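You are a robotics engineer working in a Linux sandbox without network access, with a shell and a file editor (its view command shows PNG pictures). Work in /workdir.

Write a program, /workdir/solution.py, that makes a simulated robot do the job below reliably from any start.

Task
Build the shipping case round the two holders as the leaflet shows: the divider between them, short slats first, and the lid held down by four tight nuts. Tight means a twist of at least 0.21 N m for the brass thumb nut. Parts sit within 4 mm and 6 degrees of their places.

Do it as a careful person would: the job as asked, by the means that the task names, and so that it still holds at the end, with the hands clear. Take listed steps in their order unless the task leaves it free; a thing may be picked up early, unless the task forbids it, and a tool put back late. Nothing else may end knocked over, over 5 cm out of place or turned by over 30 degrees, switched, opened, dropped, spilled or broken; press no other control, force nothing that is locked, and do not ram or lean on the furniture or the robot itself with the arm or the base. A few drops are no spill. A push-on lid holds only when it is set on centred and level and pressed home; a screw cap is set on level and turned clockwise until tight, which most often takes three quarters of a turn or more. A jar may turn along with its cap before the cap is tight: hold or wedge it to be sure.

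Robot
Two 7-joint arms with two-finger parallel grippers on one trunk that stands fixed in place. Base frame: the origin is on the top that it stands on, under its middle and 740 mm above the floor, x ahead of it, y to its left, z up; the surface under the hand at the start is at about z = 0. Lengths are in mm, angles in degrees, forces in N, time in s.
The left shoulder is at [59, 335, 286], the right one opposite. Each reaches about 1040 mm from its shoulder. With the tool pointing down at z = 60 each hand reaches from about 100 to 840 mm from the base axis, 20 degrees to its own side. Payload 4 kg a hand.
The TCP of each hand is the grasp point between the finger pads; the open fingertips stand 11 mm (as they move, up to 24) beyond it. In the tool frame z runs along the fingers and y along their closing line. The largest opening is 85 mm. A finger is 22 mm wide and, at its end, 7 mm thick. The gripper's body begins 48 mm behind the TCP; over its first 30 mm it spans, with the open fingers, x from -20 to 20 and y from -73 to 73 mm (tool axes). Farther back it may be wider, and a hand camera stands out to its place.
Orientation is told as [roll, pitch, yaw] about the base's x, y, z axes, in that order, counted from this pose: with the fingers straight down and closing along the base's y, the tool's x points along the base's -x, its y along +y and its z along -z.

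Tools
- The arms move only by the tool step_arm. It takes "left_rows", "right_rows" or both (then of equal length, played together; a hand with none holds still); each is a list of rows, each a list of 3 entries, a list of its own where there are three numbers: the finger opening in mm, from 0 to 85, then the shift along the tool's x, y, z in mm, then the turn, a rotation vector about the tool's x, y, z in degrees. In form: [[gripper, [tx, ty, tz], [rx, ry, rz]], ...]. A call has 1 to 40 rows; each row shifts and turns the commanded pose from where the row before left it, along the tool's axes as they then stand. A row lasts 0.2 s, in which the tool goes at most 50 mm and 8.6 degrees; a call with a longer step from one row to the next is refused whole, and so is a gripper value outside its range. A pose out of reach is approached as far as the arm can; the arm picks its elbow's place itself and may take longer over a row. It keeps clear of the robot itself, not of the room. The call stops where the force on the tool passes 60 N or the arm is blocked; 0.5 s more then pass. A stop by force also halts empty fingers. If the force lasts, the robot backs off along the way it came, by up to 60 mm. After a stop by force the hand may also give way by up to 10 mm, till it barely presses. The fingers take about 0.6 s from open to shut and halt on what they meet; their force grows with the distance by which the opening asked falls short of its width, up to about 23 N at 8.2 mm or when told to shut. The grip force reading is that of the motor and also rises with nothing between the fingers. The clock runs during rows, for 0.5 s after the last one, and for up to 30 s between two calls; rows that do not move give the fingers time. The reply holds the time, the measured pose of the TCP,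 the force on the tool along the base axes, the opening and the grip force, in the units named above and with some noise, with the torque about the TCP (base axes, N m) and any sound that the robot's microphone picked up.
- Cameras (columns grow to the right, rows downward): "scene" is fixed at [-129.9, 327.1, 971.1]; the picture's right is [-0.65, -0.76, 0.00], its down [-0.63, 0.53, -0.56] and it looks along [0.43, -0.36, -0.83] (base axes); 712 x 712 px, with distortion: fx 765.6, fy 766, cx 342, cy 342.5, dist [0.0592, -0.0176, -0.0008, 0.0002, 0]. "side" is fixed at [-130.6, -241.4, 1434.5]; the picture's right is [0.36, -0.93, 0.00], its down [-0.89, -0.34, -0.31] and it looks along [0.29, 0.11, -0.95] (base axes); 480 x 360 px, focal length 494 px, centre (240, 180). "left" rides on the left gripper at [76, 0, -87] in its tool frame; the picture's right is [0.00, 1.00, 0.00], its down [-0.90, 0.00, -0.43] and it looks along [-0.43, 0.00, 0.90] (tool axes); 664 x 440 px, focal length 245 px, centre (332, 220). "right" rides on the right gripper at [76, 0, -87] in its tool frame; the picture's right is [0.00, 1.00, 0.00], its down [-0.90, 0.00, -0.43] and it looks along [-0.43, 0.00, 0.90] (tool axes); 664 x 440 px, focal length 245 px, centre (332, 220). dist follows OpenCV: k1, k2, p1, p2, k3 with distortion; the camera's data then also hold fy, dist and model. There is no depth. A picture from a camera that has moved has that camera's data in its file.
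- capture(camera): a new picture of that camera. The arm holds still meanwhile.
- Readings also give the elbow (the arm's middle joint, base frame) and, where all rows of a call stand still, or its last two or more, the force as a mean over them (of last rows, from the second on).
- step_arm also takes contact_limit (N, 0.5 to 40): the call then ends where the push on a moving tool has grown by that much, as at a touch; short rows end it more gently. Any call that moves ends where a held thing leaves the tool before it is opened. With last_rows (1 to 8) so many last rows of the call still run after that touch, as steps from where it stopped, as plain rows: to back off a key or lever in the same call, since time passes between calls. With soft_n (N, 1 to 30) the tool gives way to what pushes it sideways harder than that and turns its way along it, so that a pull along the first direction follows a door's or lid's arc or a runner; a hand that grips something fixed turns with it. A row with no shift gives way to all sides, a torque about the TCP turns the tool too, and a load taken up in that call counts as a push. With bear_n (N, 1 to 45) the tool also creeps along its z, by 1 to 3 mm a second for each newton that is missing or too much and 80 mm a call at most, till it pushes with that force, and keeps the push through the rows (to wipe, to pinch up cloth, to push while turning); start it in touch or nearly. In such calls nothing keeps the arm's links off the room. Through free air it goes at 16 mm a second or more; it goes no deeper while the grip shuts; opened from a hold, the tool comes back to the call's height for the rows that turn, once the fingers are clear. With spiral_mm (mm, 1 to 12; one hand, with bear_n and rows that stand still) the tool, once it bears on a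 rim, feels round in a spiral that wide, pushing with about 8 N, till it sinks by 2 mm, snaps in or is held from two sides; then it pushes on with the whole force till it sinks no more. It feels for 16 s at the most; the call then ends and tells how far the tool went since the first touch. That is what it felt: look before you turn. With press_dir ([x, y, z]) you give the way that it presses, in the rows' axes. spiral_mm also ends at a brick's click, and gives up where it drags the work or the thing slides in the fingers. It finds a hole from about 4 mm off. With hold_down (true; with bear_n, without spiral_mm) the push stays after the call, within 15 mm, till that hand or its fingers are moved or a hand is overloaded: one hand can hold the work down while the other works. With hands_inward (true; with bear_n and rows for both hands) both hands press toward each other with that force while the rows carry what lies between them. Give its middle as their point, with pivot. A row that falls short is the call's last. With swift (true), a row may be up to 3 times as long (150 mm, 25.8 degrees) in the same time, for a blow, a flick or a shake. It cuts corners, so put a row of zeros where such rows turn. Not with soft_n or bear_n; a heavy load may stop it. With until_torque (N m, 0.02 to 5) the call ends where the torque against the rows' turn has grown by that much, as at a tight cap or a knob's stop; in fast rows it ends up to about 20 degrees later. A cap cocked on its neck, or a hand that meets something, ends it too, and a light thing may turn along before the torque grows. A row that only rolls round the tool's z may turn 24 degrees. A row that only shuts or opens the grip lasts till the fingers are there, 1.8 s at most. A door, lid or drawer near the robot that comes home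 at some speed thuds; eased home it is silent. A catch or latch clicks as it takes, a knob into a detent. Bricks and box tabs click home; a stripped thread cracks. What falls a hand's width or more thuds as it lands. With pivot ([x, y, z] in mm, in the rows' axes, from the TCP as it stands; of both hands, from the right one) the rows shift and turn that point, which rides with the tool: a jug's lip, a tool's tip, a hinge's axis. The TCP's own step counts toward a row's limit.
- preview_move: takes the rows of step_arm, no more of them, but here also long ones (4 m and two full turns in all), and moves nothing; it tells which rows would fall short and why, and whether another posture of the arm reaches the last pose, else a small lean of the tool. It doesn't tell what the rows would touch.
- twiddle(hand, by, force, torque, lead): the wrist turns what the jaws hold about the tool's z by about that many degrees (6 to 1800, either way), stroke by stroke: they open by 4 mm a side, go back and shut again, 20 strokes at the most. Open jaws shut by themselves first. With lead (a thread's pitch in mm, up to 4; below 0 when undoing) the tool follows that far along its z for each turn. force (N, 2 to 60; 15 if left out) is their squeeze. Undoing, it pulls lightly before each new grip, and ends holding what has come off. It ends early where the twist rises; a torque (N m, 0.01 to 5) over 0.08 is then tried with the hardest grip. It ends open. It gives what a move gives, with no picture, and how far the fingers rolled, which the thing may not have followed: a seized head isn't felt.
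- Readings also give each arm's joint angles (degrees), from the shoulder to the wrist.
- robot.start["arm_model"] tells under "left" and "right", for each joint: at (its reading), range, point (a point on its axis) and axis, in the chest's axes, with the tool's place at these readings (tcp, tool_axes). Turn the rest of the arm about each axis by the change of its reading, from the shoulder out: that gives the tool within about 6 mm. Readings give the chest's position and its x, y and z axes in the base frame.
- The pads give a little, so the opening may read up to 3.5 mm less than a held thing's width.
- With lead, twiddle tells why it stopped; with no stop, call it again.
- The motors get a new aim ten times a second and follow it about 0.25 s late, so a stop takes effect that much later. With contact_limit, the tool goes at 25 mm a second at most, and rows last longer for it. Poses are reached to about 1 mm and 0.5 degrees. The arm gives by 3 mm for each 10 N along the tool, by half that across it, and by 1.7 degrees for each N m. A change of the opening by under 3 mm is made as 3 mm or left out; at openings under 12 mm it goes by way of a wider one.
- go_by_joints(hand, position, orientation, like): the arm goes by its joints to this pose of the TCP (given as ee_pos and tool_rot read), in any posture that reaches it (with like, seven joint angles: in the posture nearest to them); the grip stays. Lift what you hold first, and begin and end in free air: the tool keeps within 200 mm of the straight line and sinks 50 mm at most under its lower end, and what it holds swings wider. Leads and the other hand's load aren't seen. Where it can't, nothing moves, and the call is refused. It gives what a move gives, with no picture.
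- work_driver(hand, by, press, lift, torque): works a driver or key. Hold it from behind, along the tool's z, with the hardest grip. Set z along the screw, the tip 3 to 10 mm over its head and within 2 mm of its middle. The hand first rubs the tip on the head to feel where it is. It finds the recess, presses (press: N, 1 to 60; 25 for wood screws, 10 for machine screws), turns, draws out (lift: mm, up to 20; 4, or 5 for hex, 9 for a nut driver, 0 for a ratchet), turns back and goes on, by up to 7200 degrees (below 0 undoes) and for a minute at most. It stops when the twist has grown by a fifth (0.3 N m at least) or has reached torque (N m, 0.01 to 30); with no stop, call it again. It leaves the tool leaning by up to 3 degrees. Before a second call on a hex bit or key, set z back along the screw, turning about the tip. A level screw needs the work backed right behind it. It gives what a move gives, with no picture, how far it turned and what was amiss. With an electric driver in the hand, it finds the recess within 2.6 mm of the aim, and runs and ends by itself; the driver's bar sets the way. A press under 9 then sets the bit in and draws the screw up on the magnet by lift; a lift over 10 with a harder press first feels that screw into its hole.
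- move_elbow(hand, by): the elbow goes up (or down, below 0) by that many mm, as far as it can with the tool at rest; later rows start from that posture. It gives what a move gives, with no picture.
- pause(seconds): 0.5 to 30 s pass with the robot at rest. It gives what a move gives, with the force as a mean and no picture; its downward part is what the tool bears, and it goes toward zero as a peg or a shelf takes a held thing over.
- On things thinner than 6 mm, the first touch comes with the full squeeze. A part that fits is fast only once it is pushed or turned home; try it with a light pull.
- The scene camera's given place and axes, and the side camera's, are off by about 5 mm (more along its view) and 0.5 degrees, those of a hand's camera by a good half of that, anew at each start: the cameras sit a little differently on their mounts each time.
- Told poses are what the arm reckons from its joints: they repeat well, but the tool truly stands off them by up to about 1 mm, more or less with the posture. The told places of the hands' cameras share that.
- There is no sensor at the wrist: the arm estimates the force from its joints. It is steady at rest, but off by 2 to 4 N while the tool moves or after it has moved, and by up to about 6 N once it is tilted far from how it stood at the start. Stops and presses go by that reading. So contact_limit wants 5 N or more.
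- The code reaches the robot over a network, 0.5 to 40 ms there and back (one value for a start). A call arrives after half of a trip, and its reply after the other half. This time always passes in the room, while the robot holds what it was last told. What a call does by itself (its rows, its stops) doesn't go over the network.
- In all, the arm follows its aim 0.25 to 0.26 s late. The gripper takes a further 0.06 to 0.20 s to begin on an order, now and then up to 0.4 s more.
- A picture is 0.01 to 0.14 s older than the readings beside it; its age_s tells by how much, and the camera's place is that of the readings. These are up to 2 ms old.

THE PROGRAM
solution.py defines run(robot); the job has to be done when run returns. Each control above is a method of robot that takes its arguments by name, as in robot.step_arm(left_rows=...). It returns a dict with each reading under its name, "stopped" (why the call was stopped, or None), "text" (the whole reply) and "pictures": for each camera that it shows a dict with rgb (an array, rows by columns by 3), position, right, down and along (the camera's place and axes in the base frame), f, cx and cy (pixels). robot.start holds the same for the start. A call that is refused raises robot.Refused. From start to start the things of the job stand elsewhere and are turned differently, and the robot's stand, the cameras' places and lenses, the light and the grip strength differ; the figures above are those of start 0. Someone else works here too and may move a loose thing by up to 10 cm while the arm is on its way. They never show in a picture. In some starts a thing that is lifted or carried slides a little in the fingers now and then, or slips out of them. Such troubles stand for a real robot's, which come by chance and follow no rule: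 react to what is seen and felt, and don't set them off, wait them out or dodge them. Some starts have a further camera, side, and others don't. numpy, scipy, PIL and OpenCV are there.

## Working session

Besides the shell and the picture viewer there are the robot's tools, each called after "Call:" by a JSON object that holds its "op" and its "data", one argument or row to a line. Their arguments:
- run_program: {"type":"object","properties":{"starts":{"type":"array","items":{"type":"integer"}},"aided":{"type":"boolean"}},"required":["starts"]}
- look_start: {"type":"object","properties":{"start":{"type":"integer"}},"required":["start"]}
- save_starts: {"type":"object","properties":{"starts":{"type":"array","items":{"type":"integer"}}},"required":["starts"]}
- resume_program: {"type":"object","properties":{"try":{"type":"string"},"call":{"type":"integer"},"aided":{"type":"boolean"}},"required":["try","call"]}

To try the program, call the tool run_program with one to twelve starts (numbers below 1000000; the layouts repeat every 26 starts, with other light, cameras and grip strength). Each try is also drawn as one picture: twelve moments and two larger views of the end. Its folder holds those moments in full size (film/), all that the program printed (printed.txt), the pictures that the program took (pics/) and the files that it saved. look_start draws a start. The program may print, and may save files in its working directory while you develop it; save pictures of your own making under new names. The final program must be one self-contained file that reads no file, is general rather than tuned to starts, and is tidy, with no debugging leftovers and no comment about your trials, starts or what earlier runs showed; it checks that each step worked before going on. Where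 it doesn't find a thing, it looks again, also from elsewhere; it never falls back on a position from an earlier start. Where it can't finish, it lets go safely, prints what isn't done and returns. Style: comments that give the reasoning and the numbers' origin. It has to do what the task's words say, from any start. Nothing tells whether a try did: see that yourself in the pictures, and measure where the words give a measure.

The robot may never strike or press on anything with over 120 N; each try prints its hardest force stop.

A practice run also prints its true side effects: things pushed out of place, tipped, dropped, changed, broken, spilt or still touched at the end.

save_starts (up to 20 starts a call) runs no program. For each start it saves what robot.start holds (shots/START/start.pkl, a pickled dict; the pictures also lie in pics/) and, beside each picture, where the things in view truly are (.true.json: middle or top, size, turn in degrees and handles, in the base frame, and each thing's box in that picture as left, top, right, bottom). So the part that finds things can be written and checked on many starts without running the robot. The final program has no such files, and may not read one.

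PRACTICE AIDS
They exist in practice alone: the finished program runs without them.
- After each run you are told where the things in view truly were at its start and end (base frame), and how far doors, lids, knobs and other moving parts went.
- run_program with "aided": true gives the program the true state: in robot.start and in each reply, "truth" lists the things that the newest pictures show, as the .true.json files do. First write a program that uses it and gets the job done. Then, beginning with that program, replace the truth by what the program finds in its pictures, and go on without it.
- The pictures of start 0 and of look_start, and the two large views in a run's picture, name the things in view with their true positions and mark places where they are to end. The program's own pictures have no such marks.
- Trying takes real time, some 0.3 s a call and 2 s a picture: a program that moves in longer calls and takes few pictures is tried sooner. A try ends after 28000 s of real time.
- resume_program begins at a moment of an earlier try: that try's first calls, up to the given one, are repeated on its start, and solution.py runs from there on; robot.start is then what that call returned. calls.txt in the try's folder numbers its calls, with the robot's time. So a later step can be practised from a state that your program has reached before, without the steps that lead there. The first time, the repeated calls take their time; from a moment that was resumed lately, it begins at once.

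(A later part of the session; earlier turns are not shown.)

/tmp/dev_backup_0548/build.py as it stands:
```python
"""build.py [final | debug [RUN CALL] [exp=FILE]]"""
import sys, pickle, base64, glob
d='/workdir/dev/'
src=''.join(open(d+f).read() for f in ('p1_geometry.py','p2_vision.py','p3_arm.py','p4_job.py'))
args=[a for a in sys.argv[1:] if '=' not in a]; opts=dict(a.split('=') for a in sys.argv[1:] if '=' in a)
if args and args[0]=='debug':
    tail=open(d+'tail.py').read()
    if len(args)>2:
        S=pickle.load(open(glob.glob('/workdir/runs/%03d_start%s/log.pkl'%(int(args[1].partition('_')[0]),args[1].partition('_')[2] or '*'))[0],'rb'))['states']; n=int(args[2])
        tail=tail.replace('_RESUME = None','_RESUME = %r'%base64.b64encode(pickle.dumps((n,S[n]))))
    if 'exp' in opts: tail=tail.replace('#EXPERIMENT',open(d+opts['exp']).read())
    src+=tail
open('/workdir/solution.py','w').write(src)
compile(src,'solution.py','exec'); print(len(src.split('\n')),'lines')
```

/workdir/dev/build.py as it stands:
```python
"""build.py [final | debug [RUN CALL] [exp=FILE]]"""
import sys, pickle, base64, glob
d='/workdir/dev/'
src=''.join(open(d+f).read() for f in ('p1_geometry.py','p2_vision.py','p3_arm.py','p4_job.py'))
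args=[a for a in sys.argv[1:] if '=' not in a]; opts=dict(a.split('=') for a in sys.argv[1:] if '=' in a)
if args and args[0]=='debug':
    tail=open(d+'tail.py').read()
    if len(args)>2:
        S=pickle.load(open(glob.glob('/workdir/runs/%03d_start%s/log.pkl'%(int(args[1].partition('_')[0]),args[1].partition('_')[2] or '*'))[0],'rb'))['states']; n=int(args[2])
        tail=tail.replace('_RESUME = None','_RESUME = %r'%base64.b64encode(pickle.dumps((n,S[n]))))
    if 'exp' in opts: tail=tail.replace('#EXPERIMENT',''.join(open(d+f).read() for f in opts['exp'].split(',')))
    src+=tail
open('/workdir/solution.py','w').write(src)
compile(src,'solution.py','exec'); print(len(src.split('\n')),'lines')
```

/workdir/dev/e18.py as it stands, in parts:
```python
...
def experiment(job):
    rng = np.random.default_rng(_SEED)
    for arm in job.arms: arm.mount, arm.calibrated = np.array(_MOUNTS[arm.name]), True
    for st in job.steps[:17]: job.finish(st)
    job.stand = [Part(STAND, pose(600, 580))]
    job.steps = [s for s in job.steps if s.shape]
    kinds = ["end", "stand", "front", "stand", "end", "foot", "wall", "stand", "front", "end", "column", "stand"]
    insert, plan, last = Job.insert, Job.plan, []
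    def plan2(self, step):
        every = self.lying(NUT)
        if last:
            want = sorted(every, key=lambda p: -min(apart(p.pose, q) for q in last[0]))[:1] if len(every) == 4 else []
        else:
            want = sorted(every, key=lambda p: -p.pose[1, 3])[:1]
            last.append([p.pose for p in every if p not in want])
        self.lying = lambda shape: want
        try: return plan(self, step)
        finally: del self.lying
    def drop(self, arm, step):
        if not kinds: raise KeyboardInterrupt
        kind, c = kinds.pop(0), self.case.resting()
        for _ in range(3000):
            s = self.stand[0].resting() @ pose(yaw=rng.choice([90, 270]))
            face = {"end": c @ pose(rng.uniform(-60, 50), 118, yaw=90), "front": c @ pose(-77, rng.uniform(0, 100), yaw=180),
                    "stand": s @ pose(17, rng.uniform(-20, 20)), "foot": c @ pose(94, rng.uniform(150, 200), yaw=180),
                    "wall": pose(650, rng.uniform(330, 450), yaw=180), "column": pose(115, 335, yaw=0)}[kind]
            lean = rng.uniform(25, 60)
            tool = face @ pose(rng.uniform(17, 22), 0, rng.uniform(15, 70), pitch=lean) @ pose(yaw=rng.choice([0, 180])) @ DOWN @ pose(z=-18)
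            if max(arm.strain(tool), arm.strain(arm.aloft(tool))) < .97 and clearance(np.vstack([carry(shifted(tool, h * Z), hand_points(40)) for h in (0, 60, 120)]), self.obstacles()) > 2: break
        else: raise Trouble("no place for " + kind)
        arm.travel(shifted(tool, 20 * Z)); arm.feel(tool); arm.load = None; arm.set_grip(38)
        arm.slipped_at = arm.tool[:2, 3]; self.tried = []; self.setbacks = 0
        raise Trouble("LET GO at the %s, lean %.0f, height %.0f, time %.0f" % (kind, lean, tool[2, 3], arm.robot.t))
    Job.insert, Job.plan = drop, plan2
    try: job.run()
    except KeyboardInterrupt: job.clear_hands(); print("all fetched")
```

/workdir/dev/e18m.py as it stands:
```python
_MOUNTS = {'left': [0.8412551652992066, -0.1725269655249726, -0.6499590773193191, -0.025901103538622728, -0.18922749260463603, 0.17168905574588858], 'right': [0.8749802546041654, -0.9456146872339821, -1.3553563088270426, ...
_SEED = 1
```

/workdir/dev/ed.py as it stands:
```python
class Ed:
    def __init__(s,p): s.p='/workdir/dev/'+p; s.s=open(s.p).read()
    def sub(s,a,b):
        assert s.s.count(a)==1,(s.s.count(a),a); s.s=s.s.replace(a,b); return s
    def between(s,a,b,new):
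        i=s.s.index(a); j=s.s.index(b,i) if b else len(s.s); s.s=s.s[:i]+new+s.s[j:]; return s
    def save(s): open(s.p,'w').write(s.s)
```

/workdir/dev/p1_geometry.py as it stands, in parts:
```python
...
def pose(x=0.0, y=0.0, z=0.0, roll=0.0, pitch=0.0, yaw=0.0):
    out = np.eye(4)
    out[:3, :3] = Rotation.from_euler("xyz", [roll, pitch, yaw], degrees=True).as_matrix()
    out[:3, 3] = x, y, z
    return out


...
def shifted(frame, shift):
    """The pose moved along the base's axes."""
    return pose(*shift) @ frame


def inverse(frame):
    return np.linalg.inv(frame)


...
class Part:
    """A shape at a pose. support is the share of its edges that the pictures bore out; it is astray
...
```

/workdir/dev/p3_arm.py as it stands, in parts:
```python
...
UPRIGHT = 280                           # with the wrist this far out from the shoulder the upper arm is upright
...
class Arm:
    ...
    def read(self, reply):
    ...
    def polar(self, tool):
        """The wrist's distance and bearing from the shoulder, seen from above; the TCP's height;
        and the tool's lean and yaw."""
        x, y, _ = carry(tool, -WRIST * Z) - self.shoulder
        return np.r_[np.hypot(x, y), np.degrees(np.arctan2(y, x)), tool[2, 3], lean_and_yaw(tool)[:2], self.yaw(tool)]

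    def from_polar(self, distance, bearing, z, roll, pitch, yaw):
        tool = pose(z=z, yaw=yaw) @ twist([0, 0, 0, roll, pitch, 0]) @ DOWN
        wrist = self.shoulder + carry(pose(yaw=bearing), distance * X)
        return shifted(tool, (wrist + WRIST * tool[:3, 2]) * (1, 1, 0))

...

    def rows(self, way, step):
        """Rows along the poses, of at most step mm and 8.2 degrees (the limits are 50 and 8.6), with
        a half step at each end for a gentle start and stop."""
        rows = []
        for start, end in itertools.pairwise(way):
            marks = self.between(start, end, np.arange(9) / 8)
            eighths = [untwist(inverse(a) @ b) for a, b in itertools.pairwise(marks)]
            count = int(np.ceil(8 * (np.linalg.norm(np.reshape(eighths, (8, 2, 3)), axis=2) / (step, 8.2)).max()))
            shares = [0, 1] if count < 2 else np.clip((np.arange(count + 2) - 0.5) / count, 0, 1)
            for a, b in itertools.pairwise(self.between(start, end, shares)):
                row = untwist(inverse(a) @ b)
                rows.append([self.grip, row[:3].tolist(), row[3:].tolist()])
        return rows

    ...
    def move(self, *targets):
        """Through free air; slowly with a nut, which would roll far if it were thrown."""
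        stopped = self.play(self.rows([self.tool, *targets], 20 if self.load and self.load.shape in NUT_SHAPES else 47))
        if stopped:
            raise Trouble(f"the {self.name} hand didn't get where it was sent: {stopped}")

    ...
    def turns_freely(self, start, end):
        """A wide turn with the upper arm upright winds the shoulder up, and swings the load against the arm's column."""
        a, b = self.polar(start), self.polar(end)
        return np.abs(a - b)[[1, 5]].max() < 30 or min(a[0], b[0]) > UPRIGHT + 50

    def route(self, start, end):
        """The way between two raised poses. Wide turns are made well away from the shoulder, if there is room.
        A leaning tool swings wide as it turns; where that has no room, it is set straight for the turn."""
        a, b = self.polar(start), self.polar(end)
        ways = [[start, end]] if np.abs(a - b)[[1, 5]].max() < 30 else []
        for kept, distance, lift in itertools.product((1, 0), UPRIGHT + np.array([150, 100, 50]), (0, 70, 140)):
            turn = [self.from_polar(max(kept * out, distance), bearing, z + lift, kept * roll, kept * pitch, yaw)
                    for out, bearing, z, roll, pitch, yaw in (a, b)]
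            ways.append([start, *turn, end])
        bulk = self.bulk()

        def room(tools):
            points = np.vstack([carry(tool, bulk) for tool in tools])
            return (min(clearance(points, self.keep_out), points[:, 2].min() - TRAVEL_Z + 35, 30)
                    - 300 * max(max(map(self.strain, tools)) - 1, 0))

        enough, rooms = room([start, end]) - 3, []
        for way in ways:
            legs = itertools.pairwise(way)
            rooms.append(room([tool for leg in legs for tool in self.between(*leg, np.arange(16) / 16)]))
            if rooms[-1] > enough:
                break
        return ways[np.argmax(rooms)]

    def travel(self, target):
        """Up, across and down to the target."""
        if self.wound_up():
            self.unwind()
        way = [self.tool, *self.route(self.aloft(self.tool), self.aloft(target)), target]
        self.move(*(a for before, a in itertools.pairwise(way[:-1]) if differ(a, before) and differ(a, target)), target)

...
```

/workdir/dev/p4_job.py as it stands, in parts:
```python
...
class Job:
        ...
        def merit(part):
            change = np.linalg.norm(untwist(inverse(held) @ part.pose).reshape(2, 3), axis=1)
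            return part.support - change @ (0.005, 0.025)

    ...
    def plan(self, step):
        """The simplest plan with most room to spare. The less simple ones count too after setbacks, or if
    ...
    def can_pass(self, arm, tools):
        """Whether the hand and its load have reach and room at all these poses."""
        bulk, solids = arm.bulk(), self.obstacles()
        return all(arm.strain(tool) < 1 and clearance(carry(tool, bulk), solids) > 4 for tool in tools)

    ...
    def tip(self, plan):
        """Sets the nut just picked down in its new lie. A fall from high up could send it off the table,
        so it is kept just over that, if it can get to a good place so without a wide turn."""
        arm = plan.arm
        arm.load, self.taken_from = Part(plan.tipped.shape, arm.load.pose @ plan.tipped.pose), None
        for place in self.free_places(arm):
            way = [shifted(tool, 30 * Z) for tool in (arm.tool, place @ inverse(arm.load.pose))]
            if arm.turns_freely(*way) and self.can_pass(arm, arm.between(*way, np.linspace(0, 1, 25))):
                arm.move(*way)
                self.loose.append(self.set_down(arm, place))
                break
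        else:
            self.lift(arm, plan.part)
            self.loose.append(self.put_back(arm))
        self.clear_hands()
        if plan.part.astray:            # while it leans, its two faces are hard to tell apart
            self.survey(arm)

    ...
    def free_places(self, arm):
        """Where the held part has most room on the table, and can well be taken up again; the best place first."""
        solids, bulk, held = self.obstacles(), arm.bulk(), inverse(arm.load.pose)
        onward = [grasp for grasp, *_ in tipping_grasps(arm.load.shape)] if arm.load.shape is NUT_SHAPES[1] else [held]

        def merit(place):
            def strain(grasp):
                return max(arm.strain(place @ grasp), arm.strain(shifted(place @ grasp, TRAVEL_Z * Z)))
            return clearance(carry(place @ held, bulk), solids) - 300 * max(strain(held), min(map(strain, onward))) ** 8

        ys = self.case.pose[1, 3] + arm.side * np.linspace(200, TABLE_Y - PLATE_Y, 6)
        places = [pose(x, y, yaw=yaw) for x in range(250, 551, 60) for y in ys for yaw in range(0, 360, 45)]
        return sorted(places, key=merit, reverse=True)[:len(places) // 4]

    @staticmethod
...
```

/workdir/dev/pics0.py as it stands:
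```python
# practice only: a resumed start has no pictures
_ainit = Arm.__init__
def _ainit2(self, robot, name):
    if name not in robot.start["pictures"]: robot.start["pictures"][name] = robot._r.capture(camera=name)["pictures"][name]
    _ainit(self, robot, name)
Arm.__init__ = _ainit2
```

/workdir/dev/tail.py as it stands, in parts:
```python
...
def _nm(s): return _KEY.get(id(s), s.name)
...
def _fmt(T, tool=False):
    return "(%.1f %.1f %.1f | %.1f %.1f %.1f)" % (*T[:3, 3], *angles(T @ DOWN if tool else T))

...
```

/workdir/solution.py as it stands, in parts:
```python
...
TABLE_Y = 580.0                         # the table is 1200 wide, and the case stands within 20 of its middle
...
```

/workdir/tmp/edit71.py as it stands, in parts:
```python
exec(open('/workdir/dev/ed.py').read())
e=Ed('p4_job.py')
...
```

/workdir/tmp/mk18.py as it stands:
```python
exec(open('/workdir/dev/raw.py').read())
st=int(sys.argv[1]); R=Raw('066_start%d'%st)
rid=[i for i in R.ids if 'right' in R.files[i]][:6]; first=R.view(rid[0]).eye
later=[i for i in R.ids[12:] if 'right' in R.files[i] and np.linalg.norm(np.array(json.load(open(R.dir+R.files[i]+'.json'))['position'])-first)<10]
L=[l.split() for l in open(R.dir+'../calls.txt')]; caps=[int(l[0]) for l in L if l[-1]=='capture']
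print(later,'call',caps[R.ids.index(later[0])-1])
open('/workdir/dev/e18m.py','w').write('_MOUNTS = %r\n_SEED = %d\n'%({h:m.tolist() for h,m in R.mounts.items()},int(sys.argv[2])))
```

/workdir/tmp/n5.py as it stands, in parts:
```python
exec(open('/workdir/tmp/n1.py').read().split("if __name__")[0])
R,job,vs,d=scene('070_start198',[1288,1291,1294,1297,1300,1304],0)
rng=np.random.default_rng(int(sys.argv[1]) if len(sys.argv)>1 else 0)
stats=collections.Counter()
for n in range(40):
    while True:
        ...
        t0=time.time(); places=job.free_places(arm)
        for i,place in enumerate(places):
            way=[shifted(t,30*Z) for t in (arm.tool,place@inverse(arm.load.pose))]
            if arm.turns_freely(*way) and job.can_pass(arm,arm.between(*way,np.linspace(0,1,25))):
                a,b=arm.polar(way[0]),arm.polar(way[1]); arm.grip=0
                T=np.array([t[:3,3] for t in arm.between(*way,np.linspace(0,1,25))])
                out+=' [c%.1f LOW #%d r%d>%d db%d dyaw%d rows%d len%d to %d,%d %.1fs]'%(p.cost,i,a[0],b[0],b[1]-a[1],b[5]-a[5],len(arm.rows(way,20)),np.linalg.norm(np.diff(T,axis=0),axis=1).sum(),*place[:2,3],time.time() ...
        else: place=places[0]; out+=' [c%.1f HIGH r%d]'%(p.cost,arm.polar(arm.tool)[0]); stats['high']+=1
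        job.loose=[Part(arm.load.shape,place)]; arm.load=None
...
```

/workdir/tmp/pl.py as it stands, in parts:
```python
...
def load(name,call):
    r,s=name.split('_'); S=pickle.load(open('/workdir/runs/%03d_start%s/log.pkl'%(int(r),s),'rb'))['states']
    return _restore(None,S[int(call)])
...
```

```bash
cd /workdir && (timeout 200 python3 -u tmp/n5.py 2>&1 | cut -c1-260)
```

```text
divider (444.9 162.1 6.0 | 0.0 0.0 124.1)
case (399.6 -111.0 -0.5 | -0.2 -0.1 -2.5) []
429 -331 k1: [c9.7 LOW #0 r370>345 db-44 dyaw39 rows16 len276 to 310,-572 0.4s] [c4.7 LOW #0 r412>520 db-41 dyaw0 rows17 len226 to 550,-572 0.3s] take 2.7
512  356 k1: [c3.9 LOW #14 r276>333 db11 dyaw6 rows22 len346 to 250,89 0.3s] take 0.8
569  252 k2: [c3.7 LOW #0 r361>364 db8 dyaw141 rows38 len567 to 370,351 0.4s] [c4.7 LOW #0 r369>368 db64 dyaw45 rows15 len196 to 550,351 0.3s] take 0.7
145  160 k1: [c6.3 HIGH r230] take 0.8
270 -167 k1: [c10.4 HIGH r468] [c4.8 LOW #7 r490>392 db41 dyaw315 rows53 len806 to 430,298 0.4s] take 0.7
445   72 k1: [c10.4 LOW #1 r494>384 db39 dyaw48 rows17 len286 to 430,351 0.4s] [c4.8 LOW #1 r421>503 db40 dyaw0 rows15 len179 to 550,193 0.3s] take 0.7
310  447 k2: [c3.7 LOW #0 r348>470 db-52 dyaw143 rows50 len600 to 490,351 0.5s] [c4.7 LOW #4 r474>379 db38 dyaw-45 rows27 len314 to 250,246 0.3s] take 2.0
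312 -475 k2: [c3.7 HIGH r323] [c4.7 LOW #0 r353>441 db-30 dyaw0 rows19 len291 to 550,-468 0.4s] take 2.7
376 -288 k1: [c5.1 LOW #0 r491>458 db-54 dyaw84 rows46 len460 to 430,-572 0.4s] take 2.7
398 -275 k1: [c10.4 LOW #0 r389>430 db-42 dyaw11 rows18 len315 to 310,-572 0.5s] [c3.8 LOW #3 r443>515 db40 dyaw-180 rows51 len659 to 550,-572 0.4s] take 2.7
288 -200 k1: [c10.7 HIGH r519] [c4.8 LOW #7 r490>392 db41 dyaw315 rows53 len806 to 430,298 0.4s] take 0.7
422 -530 k2: [c3.7 LOW #0 r403>367 db-10 dyaw-174 rows41 len628 to 250,-572 0.5s] [c4.7 LOW #0 r353>441 db-30 dyaw0 rows19 len291 to 550,-468 0.3s] take 2.7
499 -363 k2: [c3.7 LOW #0 r411>382 db-28 dyaw-196 rows49 len691 to 310,-572 0.5s] [c4.7 LOW #0 r412>520 db-41 dyaw0 rows17 len226 to 550,-572 0.3s] take 2.7
287 -459 k2: [c3.7 HIGH r315] [c4.7 LOW #0 r353>441 db-30 dyaw0 rows19 len291 to 550,-468 0.4s] take 2.7
```

```bash
cd /workdir && cat > tmp/edit72.py <<'EOF'
exec(open('/workdir/dev/ed.py').read())
e=Ed('p4_job.py')
e.between('''        """Sets the nut just picked down in its new lie.''','''                arm.move(*way)
                self.loose.append(self.set_down''','''        """Sets the nut just picked down in its new lie. A fall from high up could send it off the table,
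        so it is kept just over that, on the shortest way that has room, if there is one."""
        arm = plan.arm
        arm.load, self.taken_from = Part(plan.tipped.shape, arm.load.pose @ plan.tipped.pose), None
        ways = [([shifted(tool, 30 * Z) for tool in (arm.tool, place @ inverse(arm.load.pose))], place)
                for place in self.free_places(arm)]
        for way, place in sorted(ways, key=lambda option: len(arm.rows(option[0], 20))):
            if arm.turns_freely(*way) and self.can_pass(arm, arm.between(*way, np.linspace(0, 1, 60))):
''')
e.sub('''        return sorted(places, key=merit, reverse=True)[:len(places) // 4]
''','''        merits = np.array([merit(place) for place in places])
        return [places[k] for k in np.argsort(-merits) if merits[k] >= min(merits.max() - 20, 50)]
''')
e.sub('''"""Where the held part has most room on the table, and can well be taken up again; the best place first."""''',
'''"""Where the held part has ample room on the table, and can well be taken up again; the best place first."""''')
e.save()
s=open('/workdir/tmp/n5.py').read()
s=s.replace("for i,place in enumerate(places):","arm.grip=0\n        for i,place in sorted(enumerate(places),key=lambda o:len(arm.rows([shifted(t,30*Z) for t in (arm.tool,o[1]@inverse(arm.load.pose))],20))):").replace("np.linspace(0,1,25))):","np.linspace(0,1,60))):").replace("LOW #%d","LOW #%d/%d").replace("p.cost,i,","p.cost,i,len(places),").replace("HIGH r%d]'%(p.cost,arm.polar(arm.tool)[0])","HIGH r%d /%d]'%(p.cost,arm.polar(arm.tool)[0],len(places))").replace("range(40)","range(22)")
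open('/workdir/tmp/n5.py','w').write(s)
EOF
python3 tmp/edit72.py && python3 dev/build.py && (OMP_NUM_THREADS=1 timeout 500 python3 -u tmp/n5.py 0 > tmp/a0.txt 2>&1 & OMP_NUM_THREADS=1 timeout 500 python3 -u tmp/n5.py 1 > tmp/a1.txt 2>&1; wait); cut -c1-220 tmp/a0.txt tmp/a1.txt
```

```text
2030 lines
divider (444.9 162.1 6.0 | 0.0 0.0 124.1)
case (399.6 -111.0 -0.5 | -0.2 -0.1 -2.5) []
429 -331 k1: [c9.7 LOW #18/38 r370>469 db-23 dyaw84 rows12 len200 to 490,-520 0.8s] [c4.7 LOW #10/12 r432>339 db-46 dyaw0 rows18 len255 to 310,-310 0.6s] take 5.0
512  356 k1: [c3.9 HIGH r276 /6] take 2.4
569  252 k2: [c3.7 LOW #3/6 r361>339 db1 dyaw141 rows35 len564 to 370,298 0.6s] [c4.7 HIGH r399 /2] take 0.7
145  160 k1: [c6.3 HIGH r230 /15] take 0.8
270 -167 k1: [c10.4 HIGH r468 /9] [c4.8 HIGH r490 /2] take 0.7
445   72 k1: [c10.4 LOW #4/5 r494>433 db31 dyaw48 rows13 len234 to 490,298 0.5s] [c5.2 HIGH r477 /3] take 1.8
310  447 k2: [c3.7 LOW #2/3 r348>395 db-56 dyaw143 rows48 len588 to 430,298 0.7s] [c5.2 HIGH r423 /3] take 2.3
312 -475 k2: [c3.7 HIGH r323 /5] [c4.7 LOW #5/12 r353>401 db-36 dyaw0 rows16 len234 to 490,-468 0.5s] take 2.7
376 -288 k1: [c5.1 LOW #22/27 r491>318 db0 dyaw-5 rows19 len306 to 550,-572 0.6s] take 2.7
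398 -275 k1: [c10.4 LOW #30/34 r389>397 db-19 dyaw11 rows9 len142 to 370,-415 0.7s] [c3.7 HIGH r303 /22] take 2.8
288 -200 k1: [c10.7 HIGH r519 /8] [c4.8 HIGH r490 /2] take 0.7
422 -530 k2: [c3.7 LOW #3/4 r403>333 db1 dyaw-174 rows38 len614 to 310,-520 0.6s] [c4.7 LOW #3/7 r404>406 db-34 dyaw0 rows16 len235 to 550,-415 0.5s] take 2.7
499 -363 k2: [c3.7 LOW #17/25 r411>391 db25 dyaw-16 rows18 len266 to 310,-572 0.7s] [c3.8 LOW #5/10 r443>371 db80 dyaw45 rows15 len154 to 430,-520 0.5s] take 2.7
287 -459 k2: [c3.7 HIGH r315 /7] [c4.7 LOW #5/12 r353>401 db-36 dyaw0 rows16 len234 to 490,-468 0.4s] take 2.7
504 -373 k2: [c3.7 LOW #25/26 r345>448 db29 dyaw0 rows14 len213 to 370,-572 0.7s] [c3.8 LOW #7/9 r453>371 db73 dyaw45 rows14 len107 to 430,-520 0.5s] take 2.7
223 -522 k1: [c3.7 LOW #8/27 r337>444 db89 dyaw16 rows19 len248 to 370,-572 0.6s] take 2.7
270   99 k2: [c3.7 HIGH r356 /7] [c4.7 LOW #0/3 r369>368 db64 dyaw45 rows15 len196 to 550,351 0.5s] take 0.7
301 -507 k1: [c3.8 LOW #7/10 r382>362 db4 dyaw-181 rows43 len616 to 250,-572 0.4s] take 2.8
329   43 k1: [c10.8 LOW #7/8 r347>306 db28 dyaw-26 rows13 len215 to 250,246 0.5s] [c5.0 LOW #5/8 r419>343 db59 dyaw0 rows24 len291 to 550,298 0.4s] take 0.7
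346  190 k2: [c3.7 LOW #4/7 r366>339 db2 dyaw190 rows44 len637 to 370,298 0.6s] [c4.7 HIGH r399 /2] take 0.7
378  220 k1: [c5.2 LOW #3/6 r414>431 db86 dyaw5 rows23 len280 to 370,351 0.5s] take 0.8
464  377 k1: [c9.7 LOW #5/8 r405>373 db-11 dyaw48 rows7 len86 to 430,298 0.6s] [c3.8 LOW #0/4 r447>335 db-10 dyaw135 rows34 len539 to 250,351 0.5s] take 2.4
Counter({'low': 24, 'high': 14})
divider (444.9 162.1 6.0 | 0.0 0.0 124.1)
case (399.6 -111.0 -0.5 | -0.2 -0.1 -2.5) []
370  396 k1: [c5.4 LOW #1/8 r471>311 db20 dyaw-26 rows15 len259 to 550,246 0.5s] take 0.7
276 -167 k1: [c10.4 HIGH r557 /2] [c3.9 LOW #0/2 r393>467 db-27 dyaw180 rows50 len630 to 490,351 0.4s] take 0.7
142  186 k2: [c3.8 HIGH r306 /7] [c4.7 LOW #0/3 r369>368 db64 dyaw45 rows15 len196 to 550,351 0.4s] take 0.7
343 -476 k2: [c3.7 LOW #0/2 r352>367 db-3 dyaw-180 rows44 len619 to 250,-572 0.5s] [c4.7 LOW #5/12 r353>401 db-36 dyaw0 rows16 len234 to 490,-468 0.4s] take 2.7
225 -339 k1: [c6.1 HIGH r299 /59] take 2.7
358  429 k2: [c3.7 LOW #1/4 r349>470 db-44 dyaw143 rows47 len578 to 490,351 0.6s] [c4.7 HIGH r474 /3] take 2.8
260 -448 k1: [c10.5 HIGH r304 /20] [c5.2 HIGH r432 /12] take 2.8
184   47 k2: [c3.7 HIGH r360 /7] [c4.7 LOW #0/3 r369>368 db64 dyaw45 rows15 len196 to 550,351 0.4s] take 0.7
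418  361 k1: [c9.7 LOW #0/9 r362>434 db-8 dyaw34 rows6 len94 to 490,298 0.6s] [c3.8 HIGH r330 /6] take 3.1
345 -553 k1: [c3.9 LOW #7/8 r453>372 db81 dyaw39 rows17 len155 to 430,-468 0.5s] take 2.7
252  278 k2: [c3.8 HIGH r317 /5] [c4.8 LOW #1/2 r421>503 db40 dyaw0 rows15 len179 to 550,193 0.4s] take 0.7
483 -461 k2: [c3.7 LOW #6/8 r347>334 db36 dyaw9 rows16 len229 to 250,-572 0.6s] [c3.9 LOW #8/22 r440>437 db81 dyaw45 rows16 len262 to 490,-572 0.5s] take 2.7
220  238 k1: [c4.1 LOW #4/10 r413>391 db13 dyaw195 rows42 len656 to 310,351 0.5s] take 3.1
531  301 k1: [c9.7 LOW #3/5 r472>309 db7 dyaw0 rows10 len169 to 370,351 0.6s] [c5.0 LOW #1/7 r482>343 db40 dyaw0 rows14 len175 to 550,298 0.5s] take 0.7
351 -326 k2: [c3.7 LOW #26/27 r334>378 db42 dyaw-27 rows16 len244 to 310,-520 0.8s] [c3.8 LOW #8/10 r391>362 db4 dyaw-180 rows42 len614 to 250,-572 0.5s] take 2.8
468  274 k1: [c3.7 LOW #0/6 r415>335 db-8 dyaw123 rows32 len526 to 250,351 0.4s] take 2.4
231   64 k2: [c3.7 LOW #5/7 r371>452 db27 dyaw223 rows56 len721 to 490,298 0.7s] [c5.2 HIGH r477 /3] take 1.8
200 -104 k2: [c3.9 HIGH r332 /7] [c4.7 LOW #0/3 r369>368 db64 dyaw45 rows15 len196 to 550,351 0.4s] take 0.7
141  100 k1: [c5.2 HIGH r462 /11] take 2.8
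245  202 k2: [c3.8 HIGH r291 /7] [c4.7 LOW #0/3 r369>368 db64 dyaw45 rows15 len196 to 550,351 0.4s] take 0.7
520 -552 k2: [c3.7 LOW #13/15 r366>391 db40 dyaw25 rows13 len204 to 310,-572 0.6s] [c3.8 LOW #5/10 r443>371 db80 dyaw45 rows15 len154 to 430,-520 0.4s] take 2.7
306 -281 k2: [c3.7 LOW #18/31 r333>334 db23 dyaw-43 rows19 len342 to 250,-572 0.7s] [c3.9 LOW #8/22 r440>437 db81 dyaw45 rows16 len262 to 490,-572 0.5s] take 2.7
Counter({'low': 25, 'high': 13})
```

```bash
cd /workdir && cp dev_bak70/p3_arm.py dev/p3_arm.py && cat > tmp/edit73.py <<'EOF'
exec(open('/workdir/dev/ed.py').read())
e=Ed('p4_job.py')
e.between('''        ways = [([shifted(tool, 30 * Z) for tool in (arm.tool''','''                arm.move(*way)
                self.loose.append(self.set_down''','''        ways = [(arm.low_route(place @ inverse(arm.load.pose)), place) for place in self.free_places(arm)]
        for way, place in sorted(ways, key=lambda option: len(arm.rows(option[0], 20))):
            tools = arm.along(way, 40)
            if max(abs(tool - self.case.pose)[1, 3] for tool in tools) < TABLE_Y - 50 and self.can_pass(arm, tools):
''')
e.sub('min(merits.max() - 20, 50)','min(merits.max() - 30, 25)')
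e.save()
e=Ed('p3_arm.py')
e.sub('''    def rows(self, way, step):
''','''    def along(self, way, count):
        """So many poses on each leg of the way."""
        return [tool for leg in itertools.pairwise(way) for tool in self.between(*leg, np.arange(count) / count)]

    def rows(self, way, step):
''')
e.sub('''            legs = itertools.pairwise(way)
            rooms.append(room([tool for leg in legs for tool in self.between(*leg, np.arange(16) / 16)]))
''','''            rooms.append(room(self.along(way, 16)))
''')
e.sub('''    def travel(self, target):
''','''    def low_route(self, target):
        """The way to the target just over the table. Here too the turn is made well out from the shoulder."""
        start, end = (shifted(tool, 30 * Z) for tool in (self.tool, target))
        turn = [self.from_polar(max(out, UPRIGHT + 50), *rest) for out, *rest in (self.polar(start), self.polar(end))]
        return [start, *turn, end]

    def travel(self, target):
''')
e.save()
s=open('/workdir/tmp/n5.py').read()
i=s.index("        for i,place in sorted"); j=s.index("                out+=' [c%.1f LOW")
s=s[:i]+'''        for i,place in sorted(enumerate(places),key=lambda o:len(arm.rows(arm.low_route(o[1]@inverse(arm.load.pose)),20))):
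            way=arm.low_route(place@inverse(arm.load.pose)); tools=arm.along(way,40)
            if max(abs(tool - job.case.pose)[1, 3] for tool in tools) < TABLE_Y - 50 and job.can_pass(arm, tools):
                a,b=arm.polar(way[0]),arm.polar(way[-1]); T=np.array([t[:3,3] for t in tools])
'''+s[j:]
open('/workdir/tmp/n5.py','w').write(s)
EOF
python3 tmp/edit73.py && python3 dev/build.py && grep -n "TABLE_Y" solution.py && (OMP_NUM_THREADS=1 timeout 560 python3 -u tmp/n5.py 0 > tmp/a0.txt 2>&1 & OMP_NUM_THREADS=1 timeout 560 python3 -u tmp/n5.py 1 > tmp/a1.txt 2>&1; wait); cut -c1-220 tmp/a0.txt tmp/a1.txt
```

```text
2035 lines
33:TABLE_Y = 580.0                         # the table is 1200 wide, and the case stands within 20 of its middle
1342:        region = (110, 660, *sorted(middle + np.array([-110, TABLE_Y + 30]) * arm.side))
1558:                if room < min(clearance(points, solids), 4) - 2 or x.mean() < 200 or np.abs(y).max() > TABLE_Y:
1666:            if max(abs(tool - self.case.pose)[1, 3] for tool in tools) < TABLE_Y - 50 and self.can_pass(arm, tools):
1973:        ys = self.case.pose[1, 3] + arm.side * np.linspace(200, TABLE_Y - PLATE_Y, 6)
divider (444.9 162.1 6.0 | 0.0 0.0 124.1)
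case (399.6 -111.0 -0.5 | -0.2 -0.1 -2.5) []
429 -331 k1: [c9.7 LOW #43/61 r370>338 db-23 dyaw39 rows11 len150 to 370,-468 1.1s] [c4.8 LOW #7/15 r463>406 db-41 dyaw0 rows15 len169 to 550,-415 0.7s] take 2.7
512  356 k1: [c3.9 LOW #11/22 r276>369 db38 dyaw6 rows22 len287 to 310,246 0.9s] take 1.8
569  252 k2: [c3.7 LOW #9/12 r361>321 db-35 dyaw96 rows38 len492 to 250,141 0.8s] [c10.3 LOW #13/18 r356>346 db30 dyaw45 rows10 len125 to 310,246 0.8s] [c4.8 LOW #1/15 r394>318 db87 dyaw45 rows17 len258 to 490,351 0.6s] 
145  160 k1: [c6.3 HIGH r230 /38] take 0.8
270 -167 k1: [c10.4 HIGH r468 /20] [c4.8 LOW #6/17 r490>329 db4 dyaw90 rows29 len397 to 490,351 0.6s] take 0.7
445   72 k1: [c10.4 LOW #5/18 r494>338 db1 dyaw3 rows11 len152 to 310,141 0.8s] [c4.7 LOW #12/20 r359>329 db128 dyaw45 rows25 len358 to 250,351 0.9s] take 2.4
310  447 k2: [c3.7 HIGH r348 /9] [c4.7 LOW #4/6 r474>379 db38 dyaw-45 rows29 len315 to 250,246 0.7s] take 2.0
312 -475 k2: [c3.7 HIGH r323 /11] [c4.7 LOW #14/19 r353>366 db-44 dyaw0 rows15 len187 to 430,-468 0.6s] take 2.7
376 -288 k1: [c5.1 LOW #22/34 r491>318 db0 dyaw-5 rows21 len324 to 550,-572 0.8s] take 2.7
398 -275 k1: [c10.4 LOW #40/51 r389>337 db-2 dyaw56 rows10 len122 to 310,-363 1.0s] [c3.9 LOW #37/60 r402>371 db48 dyaw0 rows15 len193 to 430,-520 1.1s] take 2.7
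288 -200 k1: [c10.7 HIGH r519 /14] [c4.8 LOW #6/17 r490>329 db4 dyaw90 rows29 len397 to 490,351 0.6s] take 0.7
422 -530 k2: [c3.7 LOW #8/11 r403>334 db48 dyaw5 rows16 len165 to 250,-572 0.7s] [c3.9 LOW #8/49 r440>437 db81 dyaw45 rows18 len262 to 490,-572 1.0s] take 2.7
499 -363 k2: [c3.7 LOW #30/36 r411>311 db40 dyaw28 rows15 len214 to 370,-520 0.9s] [c5.0 LOW #7/11 r507>318 db41 dyaw44 rows17 len213 to 550,-572 0.5s] take 2.7
287 -459 k2: [c3.7 LOW #8/20 r315>448 db71 dyaw2 rows20 len198 to 370,-572 0.9s] [c3.8 LOW #6/29 r453>372 db81 dyaw45 rows19 len154 to 430,-468 0.9s] take 2.7
504 -373 k2: [c3.7 LOW #25/37 r345>448 db29 dyaw0 rows16 len214 to 370,-572 1.0s] [c3.8 LOW #6/29 r453>372 db81 dyaw45 rows19 len154 to 430,-468 0.8s] take 2.7
223 -522 k1: [c3.7 LOW #43/52 r337>387 db86 dyaw16 rows19 len175 to 310,-572 1.1s] take 2.7
270   99 k2: [c3.7 LOW #11/12 r356>327 db-41 dyaw30 rows21 len257 to 310,298 0.7s] [c3.8 LOW #6/15 r354>387 db-60 dyaw-45 rows21 len248 to 550,351 0.6s] take 0.7
301 -507 k1: [c3.8 LOW #24/30 r382>379 db69 dyaw-91 rows47 len481 to 310,-310 1.2s] take 5.0
329   43 k1: [c10.8 LOW #7/14 r347>306 db28 dyaw-26 rows17 len233 to 250,246 0.7s] [c5.0 LOW #13/18 r419>325 db51 dyaw0 rows24 len289 to 550,246 0.5s] take 0.7
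346  190 k2: [c3.7 HIGH r366 /9] [c4.7 LOW #0/7 r369>368 db64 dyaw45 rows17 len196 to 550,351 0.5s] take 0.7
378  220 k1: [c5.2 LOW #3/13 r414>431 db86 dyaw5 rows25 len280 to 370,351 0.9s] take 0.8
464  377 k1: [c9.7 LOW #0/21 r405>313 db-12 dyaw48 rows9 len128 to 370,298 0.7s] [c3.8 LOW #17/20 r399>456 db-57 dyaw0 rows18 len147 to 490,351 0.9s] take 0.7
Counter({'low': 33, 'high': 6})
divider (444.9 162.1 6.0 | 0.0 0.0 124.1)
case (399.6 -111.0 -0.5 | -0.2 -0.1 -2.5) []
370  396 k1: [c5.4 LOW #1/14 r471>311 db20 dyaw-26 rows18 len283 to 550,246 0.6s] take 0.7
276 -167 k1: [c10.4 HIGH r557 /13] [c3.9 LOW #16/17 r393>513 db-67 dyaw0 rows25 len272 to 550,351 0.7s] take 0.7
142  186 k2: [c3.8 LOW #10/13 r306>327 db-45 dyaw51 rows28 len338 to 310,298 0.8s] [c3.8 LOW #6/15 r354>387 db-60 dyaw-45 rows21 len248 to 550,351 0.7s] take 0.7
343 -476 k2: [c3.7 HIGH r352 /10] [c4.7 LOW #14/19 r353>366 db-44 dyaw0 rows15 len187 to 430,-468 0.5s] take 2.7
225 -339 k1: [c6.1 HIGH r299 /74] take 2.7
358  429 k2: [c3.7 HIGH r349 /8] [c5.2 HIGH r477 /6] take 1.8
260 -448 k1: [c10.5 LOW #16/36 r304>378 db8 dyaw39 rows10 len111 to 370,-468 0.8s] [c3.7 LOW #8/20 r352>380 db61 dyaw90 rows33 len300 to 550,-520 0.8s] take 2.7
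184   47 k2: [c3.7 LOW #10/13 r360>327 db-22 dyaw50 rows24 len348 to 310,298 0.7s] [c3.8 LOW #6/15 r354>387 db-60 dyaw-45 rows21 len248 to 550,351 0.7s] take 0.7
418  361 k1: [c9.7 LOW #0/21 r362>434 db-8 dyaw34 rows8 len94 to 490,298 0.7s] [c3.8 LOW #14/22 r330>317 db32 dyaw0 rows19 len263 to 250,141 0.9s] take 1.5
345 -553 k1: [c3.9 LOW #7/23 r453>372 db81 dyaw39 rows19 len155 to 430,-468 0.9s] take 2.7
252  278 k2: [c3.8 LOW #8/11 r317>321 db-58 dyaw141 rows47 len592 to 250,141 0.7s] [c10.3 LOW #13/18 r356>346 db30 dyaw45 rows10 len125 to 310,246 0.7s] [c4.8 LOW #1/15 r394>318 db87 dyaw45 rows17 len258 to 490,351 0.6s]
483 -461 k2: [c3.7 LOW #17/21 r347>391 db39 dyaw9 rows15 len173 to 310,-572 0.8s] [c3.8 LOW #13/32 r443>372 db88 dyaw45 rows21 len196 to 430,-468 0.9s] take 2.7
220  238 k1: [c4.1 LOW #16/29 r413>329 db-23 dyaw15 rows19 len287 to 490,351 0.9s] take 0.7
531  301 k1: [c9.7 LOW #6/10 r472>312 db-2 dyaw-45 rows11 len159 to 370,298 0.7s] [c4.7 LOW #5/7 r399>325 db54 dyaw45 rows17 len204 to 550,246 0.6s] take 0.7
351 -326 k2: [c3.7 LOW #26/33 r334>378 db42 dyaw-27 rows18 len244 to 310,-520 1.0s] [c3.8 LOW #25/27 r391>357 db78 dyaw-44 rows38 len375 to 250,-363 1.2s] take 4.4
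468  274 k1: [c3.7 LOW #16/21 r415>356 db-29 dyaw78 rows33 len396 to 250,351 0.9s] take 2.4
231   64 k2: [c3.7 LOW #9/13 r371>327 db-30 dyaw43 rows23 len309 to 310,298 0.9s] [c3.8 LOW #6/15 r354>387 db-60 dyaw-45 rows21 len248 to 550,351 0.7s] take 0.7
200 -104 k2: [c3.9 HIGH r332 /13] [c4.7 LOW #0/7 r369>368 db64 dyaw45 rows17 len196 to 550,351 0.5s] take 0.7
141  100 k1: [c5.2 HIGH r462 /22] take 2.8
245  202 k2: [c3.8 HIGH r291 /10] [c4.7 LOW #0/7 r369>368 db64 dyaw45 rows17 len196 to 550,351 0.5s] take 0.7
520 -552 k2: [c3.7 LOW #13/24 r366>391 db40 dyaw25 rows15 len204 to 310,-572 0.8s] [c3.8 LOW #13/32 r443>372 db88 dyaw45 rows21 len196 to 430,-468 0.9s] take 2.7
306 -281 k2: [c3.7 LOW #29/39 r333>319 db32 dyaw-43 rows20 len322 to 250,-520 0.9s] [c3.8 LOW #7/42 r388>437 db82 dyaw45 rows19 len268 to 490,-572 0.8s] take 2.7
Counter({'low': 31, 'high': 8})
```

```bash
cd /workdir && python3 - <<'EOF'
exec(open('/workdir/dev/ed.py').read())
Ed('p4_job.py').sub("< TABLE_Y - 50 and","< TABLE_Y and").save()
s=open('/workdir/dev/e18.py').read()
s=s.replace('''kinds = ["end", "stand", "front", "stand", "end", "foot", "wall", "stand", "front", "end", "column", "stand"]''','''kinds = ["open", "open", "end", "open", "open", "front", "open", "open", "open", "stand" if _SIDE > 0 else "end", "open", "open"]''')
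s=s.replace('''face = {"end": c @ pose(rng.uniform(-60, 50), 118, yaw=90), "front": c @ pose(-77, rng.uniform(0, 100), yaw=180),''','''face = {"end": c @ pose(rng.uniform(-60, 50), 118 * _SIDE, yaw=90 * _SIDE), "front": c @ pose(-77, rng.uniform(0, 100) * _SIDE, yaw=180),
                    "open": c @ pose(rng.uniform(-180, 100), rng.uniform(200, 420) * _SIDE, yaw=rng.uniform(0, 360)),''')
s=s.replace("rng.uniform(15, 70), pitch=lean","rng.uniform(15, 70) + 50 * (kind == 'open'), pitch=lean").replace("lean = rng.uniform(25, 60)","lean = rng.uniform(40, 62)")
s=s.replace("key=lambda p: -p.pose[1, 3])","key=lambda p: -p.pose[1, 3] * _SIDE)")
s=s.replace("    Job.insert, Job.plan = drop, plan2\n","""    Job.insert, Job.plan = drop, plan2
    _pb, _tip = Job.put_back, Job.tip
    def pb(self, arm): print("  high"); return _pb(self, arm)
    def tip(self, plan):
        print("  tip from", _nm(plan.part.shape), _fmt(plan.part.pose), "to", _nm(plan.tipped.shape)); _tip(self, plan)
    Job.put_back, Job.tip = pb, tip
""")
open('/workdir/dev/e19.py','w').write(s)
s=open('/workdir/tmp/mk18.py').read().replace("066_start","070_start").replace("_SEED = %d\\n'%({h:m.tolist() for h,m in R.mounts.items()},int(sys.argv[2])))","_SEED = %d\\n_SIDE = %s\\n'%({h:m.tolist() for h,m in R.mounts.items()},int(sys.argv[2]),sys.argv[3]))")
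open('/workdir/tmp/mk19.py','w').write(s)
EOF
python3 tmp/mk19.py 200 3 -1; cat dev/e18m.py; python3 dev/build.py debug exp=pics0.py,e18m.py,e19.py
```

```text
[610] call 560
_MOUNTS = {'left': [3.2035237266667576, 0.2679795285792273, 4.3163446303433775, 0.3423402931298508, -0.0521727453874, -0.0296686240480317], 'right': [-2.0705156752815457, -2.518415424968788, -5.660837577831197, 0.18979576114407376, -0.27187007181818695, -0.41378463706835367]}
_SEED = 3
_SIDE = -1
2245 lines
```

Call:
{"op": "resume_program", "data": {
  "try": "070_start200",
  "call": 560
}}

```text
start 200: the program ran to its end; ended at 2850 s after 1176 calls; force stops 0; side effects: cr nut3 is still touched; picture: runs/071_start200/film.png
truly, at the start (base frame, mm): case floor middle [395.0, -105.0, 99.0], turned -91.0 degrees; short slat middle [242.0, -287.0, 14.0], turned 13.0 degrees; short slat middle [245.0, -347.0, 14.0], turned -2.0 degrees; long slat middle [265.0, 73.0, 14.0], turned -7.0 degrees; long slat middle [300.0, 124.0, 14.0], turned 0.0 degrees; short slat middle [252.0, -393.0, 14.0], turned 0.0 degrees; short slat middle [196.0, -431.0, 14.0], turned -3.0 degrees; long slat middle [217.0, 175.0, 14.0], turned 0.0 degrees; long slat middle [250.0, 224.0, 14.0], turned 6.0 degrees; short slat middle [199.0, -480.0, 14.0], turned 4.0 degrees; short slat middle [244.0, -533.0, 14.0], turned 3.0 degrees; long slat middle [300.0, 276.0, 14.0], turned 3.0 degrees; long slat middle [372.0, 361.0, 14.0], turned 2.0 degrees; waxed holder middle [415.0, -328.0, 79.0], turned -114.0 degrees; waxed holder middle [475.0, -451.0, 79.0], turned -89.0 degrees; card divider middle [458.0, 94.0, 76.0], turned -92.0 degrees
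truly, at the end (base frame, mm): case floor middle [395.0, -105.0, 99.0], turned -91.0 degrees; short slat middle [397.0, -2.0, 80.0], turned 179.0 degrees; short slat middle [397.0, -1.0, 26.0], turned -1.0 degrees; long slat middle [332.0, -104.0, 53.0], turned 89.0 degrees; long slat middle [456.0, -105.0, 53.0], turned 89.0 degrees; short slat middle [395.0, -207.0, 26.0], turned -1.0 degrees; short slat middle [395.0, -207.0, 80.0], turned 0.0 degrees; long slat middle [458.0, -107.0, 161.0], turned 90.0 degrees; long slat middle [458.0, -104.0, 107.0], turned 89.0 degrees; short slat middle [395.0, -209.0, 134.0], turned -1.0 degrees; short slat middle [397.0, -3.0, 134.0], turned -1.0 degrees; long slat middle [334.0, -105.0, 107.0], turned 89.0 degrees; long slat middle [333.0, -104.0, 161.0], turned 89.0 degrees; waxed holder middle [397.0, -151.0, 91.0], turned -90.0 degrees; waxed holder middle [395.0, -58.0, 91.0], turned -91.0 degrees; card divider middle [395.0, -105.0, 82.0], turned 179.0 degrees
olution.py", line 2228, in experiment
    try: job.run()
         ~~~~~~~^^
  File "solution.py", line 2022, in run
    self.attempt()
    ~~~~~~~~~~~~^^
  File "solution.py", line 2012, in attempt
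    {Step: self.put_in, Centring: self.centre, Tightening: self.tighten}[type(step)](step)
    ~~~~~~~~~~~~~~~~~~~~~~~~~~~~~~~~~~~~~~~~~~~~~~~~~~~~~~~~~~~~~~~~~~~~~~~~~~~~~~~~^^^^^^
  File "solution.py", line 2171, in g
    _mark(self, "%s, %d steps left, next %s" % (name, len(self.steps), getattr(self.steps[0].shape, "name", "tighten") if self.steps else "")); return f(self, *a, **k)
                                                                                                                                                       ~^^^^^^^^^^^^^^^
  File "solution.py", line 1815, in put_in
    if not any(self.insert(arm, step) for _ in range(4)):
           ~~~^^^^^^^^^^^^^^^^^^^^^^^^^^^^^^^^^^^^^^^^^^
  File "solution.py", line 1815, in <genexpr>
    if not any(self.insert(arm, step) for _ in range(4)):
               ~~~~~~~~~~~^^^^^^^^^^^
  File "solution.py", line 2207, in drop
    if not kinds: raise KeyboardInterrupt
                  ^^^^^^^^^^^^^^^^^^^^^^^
KeyboardInterrupt

During handling of the above exception, another exception occurred:

Traceback (most recent call last):
  File "solution.py", line 2238, in run
    experiment(job)
    ~~~~~~~~~~^^^^^
  File "solution.py", line 2229, in experiment
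    except KeyboardInterrupt: job.clear_hands(); print("all fetched")
                              ~~~~~~~~~~~~~~~^^
  File "solution.py", line 1998, in clear_hands
    self.put_back(arm)
    ~~~~~~~~~~~~~^^^^^
  File "solution.py", line 2224, in pb
    def pb(self, arm): print("  high"); return _pb(self, arm)
                                               ~~~^^^^^^^^^^^
  File "solution.py", line 1990, in put_back
    arm.travel(arm.aloft(place @ inverse(arm.load.pose)))
    ~~~~~~~~~~^^^^^^^^^^^^^^^^^^^^^^^^^^^^^^^^^^^^^^^^^^^
  File "solution.py", line 1028, in travel
    self.move(*(a for before, a in itertools.pairwise(way[:-1]) if differ(a, before) and differ(a, target)), target)
    ~~~~~~~~~^^^^^^^^^^^^^^^^^^^^^^^^^^^^^^^^^^^^^^^^^^^^^^^^^^^^^^^^^^^^^^^^^^^^^^^^^^^^^^^^^^^^^^^^^^^^^^^^^^^^^^^
  File "solution.py", line 977, in move
    raise Trouble(f"the {self.name} hand didn't get where it was sent: {stopped}")
<run_path>.Trouble: the right hand didn't get where it was sent: out of reach
end: real 2139 s, robot 2850 s, 1175 calls, 4 steps left
```

```bash
cd /workdir && grep -v "^ *\(File\|~\|\^\)" runs/071_start200/printed.txt | cut -c1-200 | head -90; tail -22 runs/071_start200/log.txt | cut -c1-330
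```

```text
Looking again: LET GO at the open, lean 61, height 91, time 762.
  tip from nut2 (499.4 -349.4 -1.1 | -0.0 0.0 -0.0) to nut1
  tip from nut1 (364.6 -305.4 0.1 | 0.0 0.0 84.9) to nut1
  tip from nut1 (368.8 -356.6 -0.1 | -0.0 0.0 85.4) to nut1
  tip from nut1 (371.1 -357.0 -0.3 | 0.0 -0.1 90.7) to nut1
Looking again: the nut still can't be taken as it lies.
  tip from nut1 (369.5 -357.0 0.0 | 0.0 -0.0 92.5) to nut1
  tip from nut1 (369.4 -409.0 0.5 | 0.0 0.0 91.1) to nut
  high
Looking again: LET GO at the open, lean 60, height 109, time 1117.
  tip from nut1 (477.5 -391.1 0.3 | -0.0 0.1 -140.2) to nut
Looking again: LET GO at the end, lean 57, height 31, time 1238.
  tip from nut (415.8 -237.6 0.4 | 0.0 -0.0 -0.0) to nut
Looking again: LET GO at the open, lean 54, height 129, time 1361.
  tip from nut2 (389.5 -475.0 -1.2 | -0.0 0.0 0.0) to nut1
  tip from nut1 (363.9 -306.7 -0.0 | -0.0 0.0 92.1) to nut1
  tip from nut1 (371.7 -356.6 -0.4 | -0.0 -0.0 91.4) to nut1
  tip from nut1 (369.8 -357.1 -0.4 | -0.0 -0.1 90.7) to nut1
Looking again: the nut still can't be taken as it lies.
  tip from nut1 (371.0 -357.5 0.3 | -0.0 -0.0 91.3) to nut1
  tip from nut1 (370.0 -409.0 0.5 | -0.0 -0.0 94.9) to nut
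  high
Looking again: LET GO at the open, lean 53, height 110, time 1728.
  tip from nut1 (419.6 -465.8 -0.5 | -0.0 0.0 100.2) to nut
Looking again: the right hand didn't get where it was sent: out of reach.
  high
Looking again: LET GO at the open, lean 56, height 98, time 1997.
Looking again: LET GO at the open, lean 59, height 83, time 2104.
Looking again: LET GO at the open, lean 56, height 78, time 2223.
  tip from nut1 (423.6 -483.2 -0.0 | -0.0 0.1 -148.6) to nut
Looking again: LET GO at the end, lean 51, height 45, time 2335.
  tip from nut (379.2 -234.9 6.3 | -7.0 47.1 -101.7) to nut
Looking again: LET GO at the open, lean 50, height 117, time 2504.
  tip from nut1 (255.5 -418.7 0.0 | -0.0 0.0 127.3) to nut1
  tip from nut1 (369.8 -408.1 0.4 | -0.0 0.0 94.7) to nut
  high
Looking again: LET GO at the open, lean 47, height 130, time 2670.
  tip from nut2 (165.2 -527.3 -0.9 | -0.0 0.0 -0.0) to nut1
  high
  tip from nut1 (252.5 -569.9 0.7 | -0.0 -0.0 47.1) to nut
  high
The right arm keeps its posture: it found no way there; nothing moved
Traceback (most recent call last):
KeyboardInterrupt

During handling of the above exception, another exception occurred:

Traceback (most recent call last):
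<run_path>.Trouble: the right hand didn't get where it was sent: out of reach
end: real 2139 s, robot 2850 s, 1175 calls, 4 steps left
    experiment(job)
    ~~~~~~~~~~^^^^^
  File "solution.py", line 2229, in experiment
    except KeyboardInterrupt: job.clear_hands(); print("all fetched")
                              ~~~~~~~~~~~~~~~^^
  File "solution.py", line 1998, in clear_hands
    self.put_back(arm)
    ~~~~~~~~~~~~~^^^^^
  File "solution.py", line 2224, in pb
    def pb(self, arm): print("  high"); return _pb(self, arm)
                                               ~~~^^^^^^^^^^^
  File "solution.py", line 1990, in put_back
    arm.travel(arm.aloft(place @ inverse(arm.load.pose)))
    ~~~~~~~~~~^^^^^^^^^^^^^^^^^^^^^^^^^^^^^^^^^^^^^^^^^^^
  File "solution.py", line 1028, in travel
    self.move(*(a for before, a in itertools.pairwise(way[:-1]) if differ(a, before) and differ(a, target)), target)
    ~~~~~~~~~^^^^^^^^^^^^^^^^^^^^^^^^^^^^^^^^^^^^^^^^^^^^^^^^^^^^^^^^^^^^^^^^^^^^^^^^^^^^^^^^^^^^^^^^^^^^^^^^^^^^^^^
  File "solution.py", line 977, in move
    raise Trouble(f"the {self.name} hand didn't get where it was sent: {stopped}")
<run_path>.Trouble: the right hand didn't get where it was sent: out of reach

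== call 1175 real 2139s: end
```

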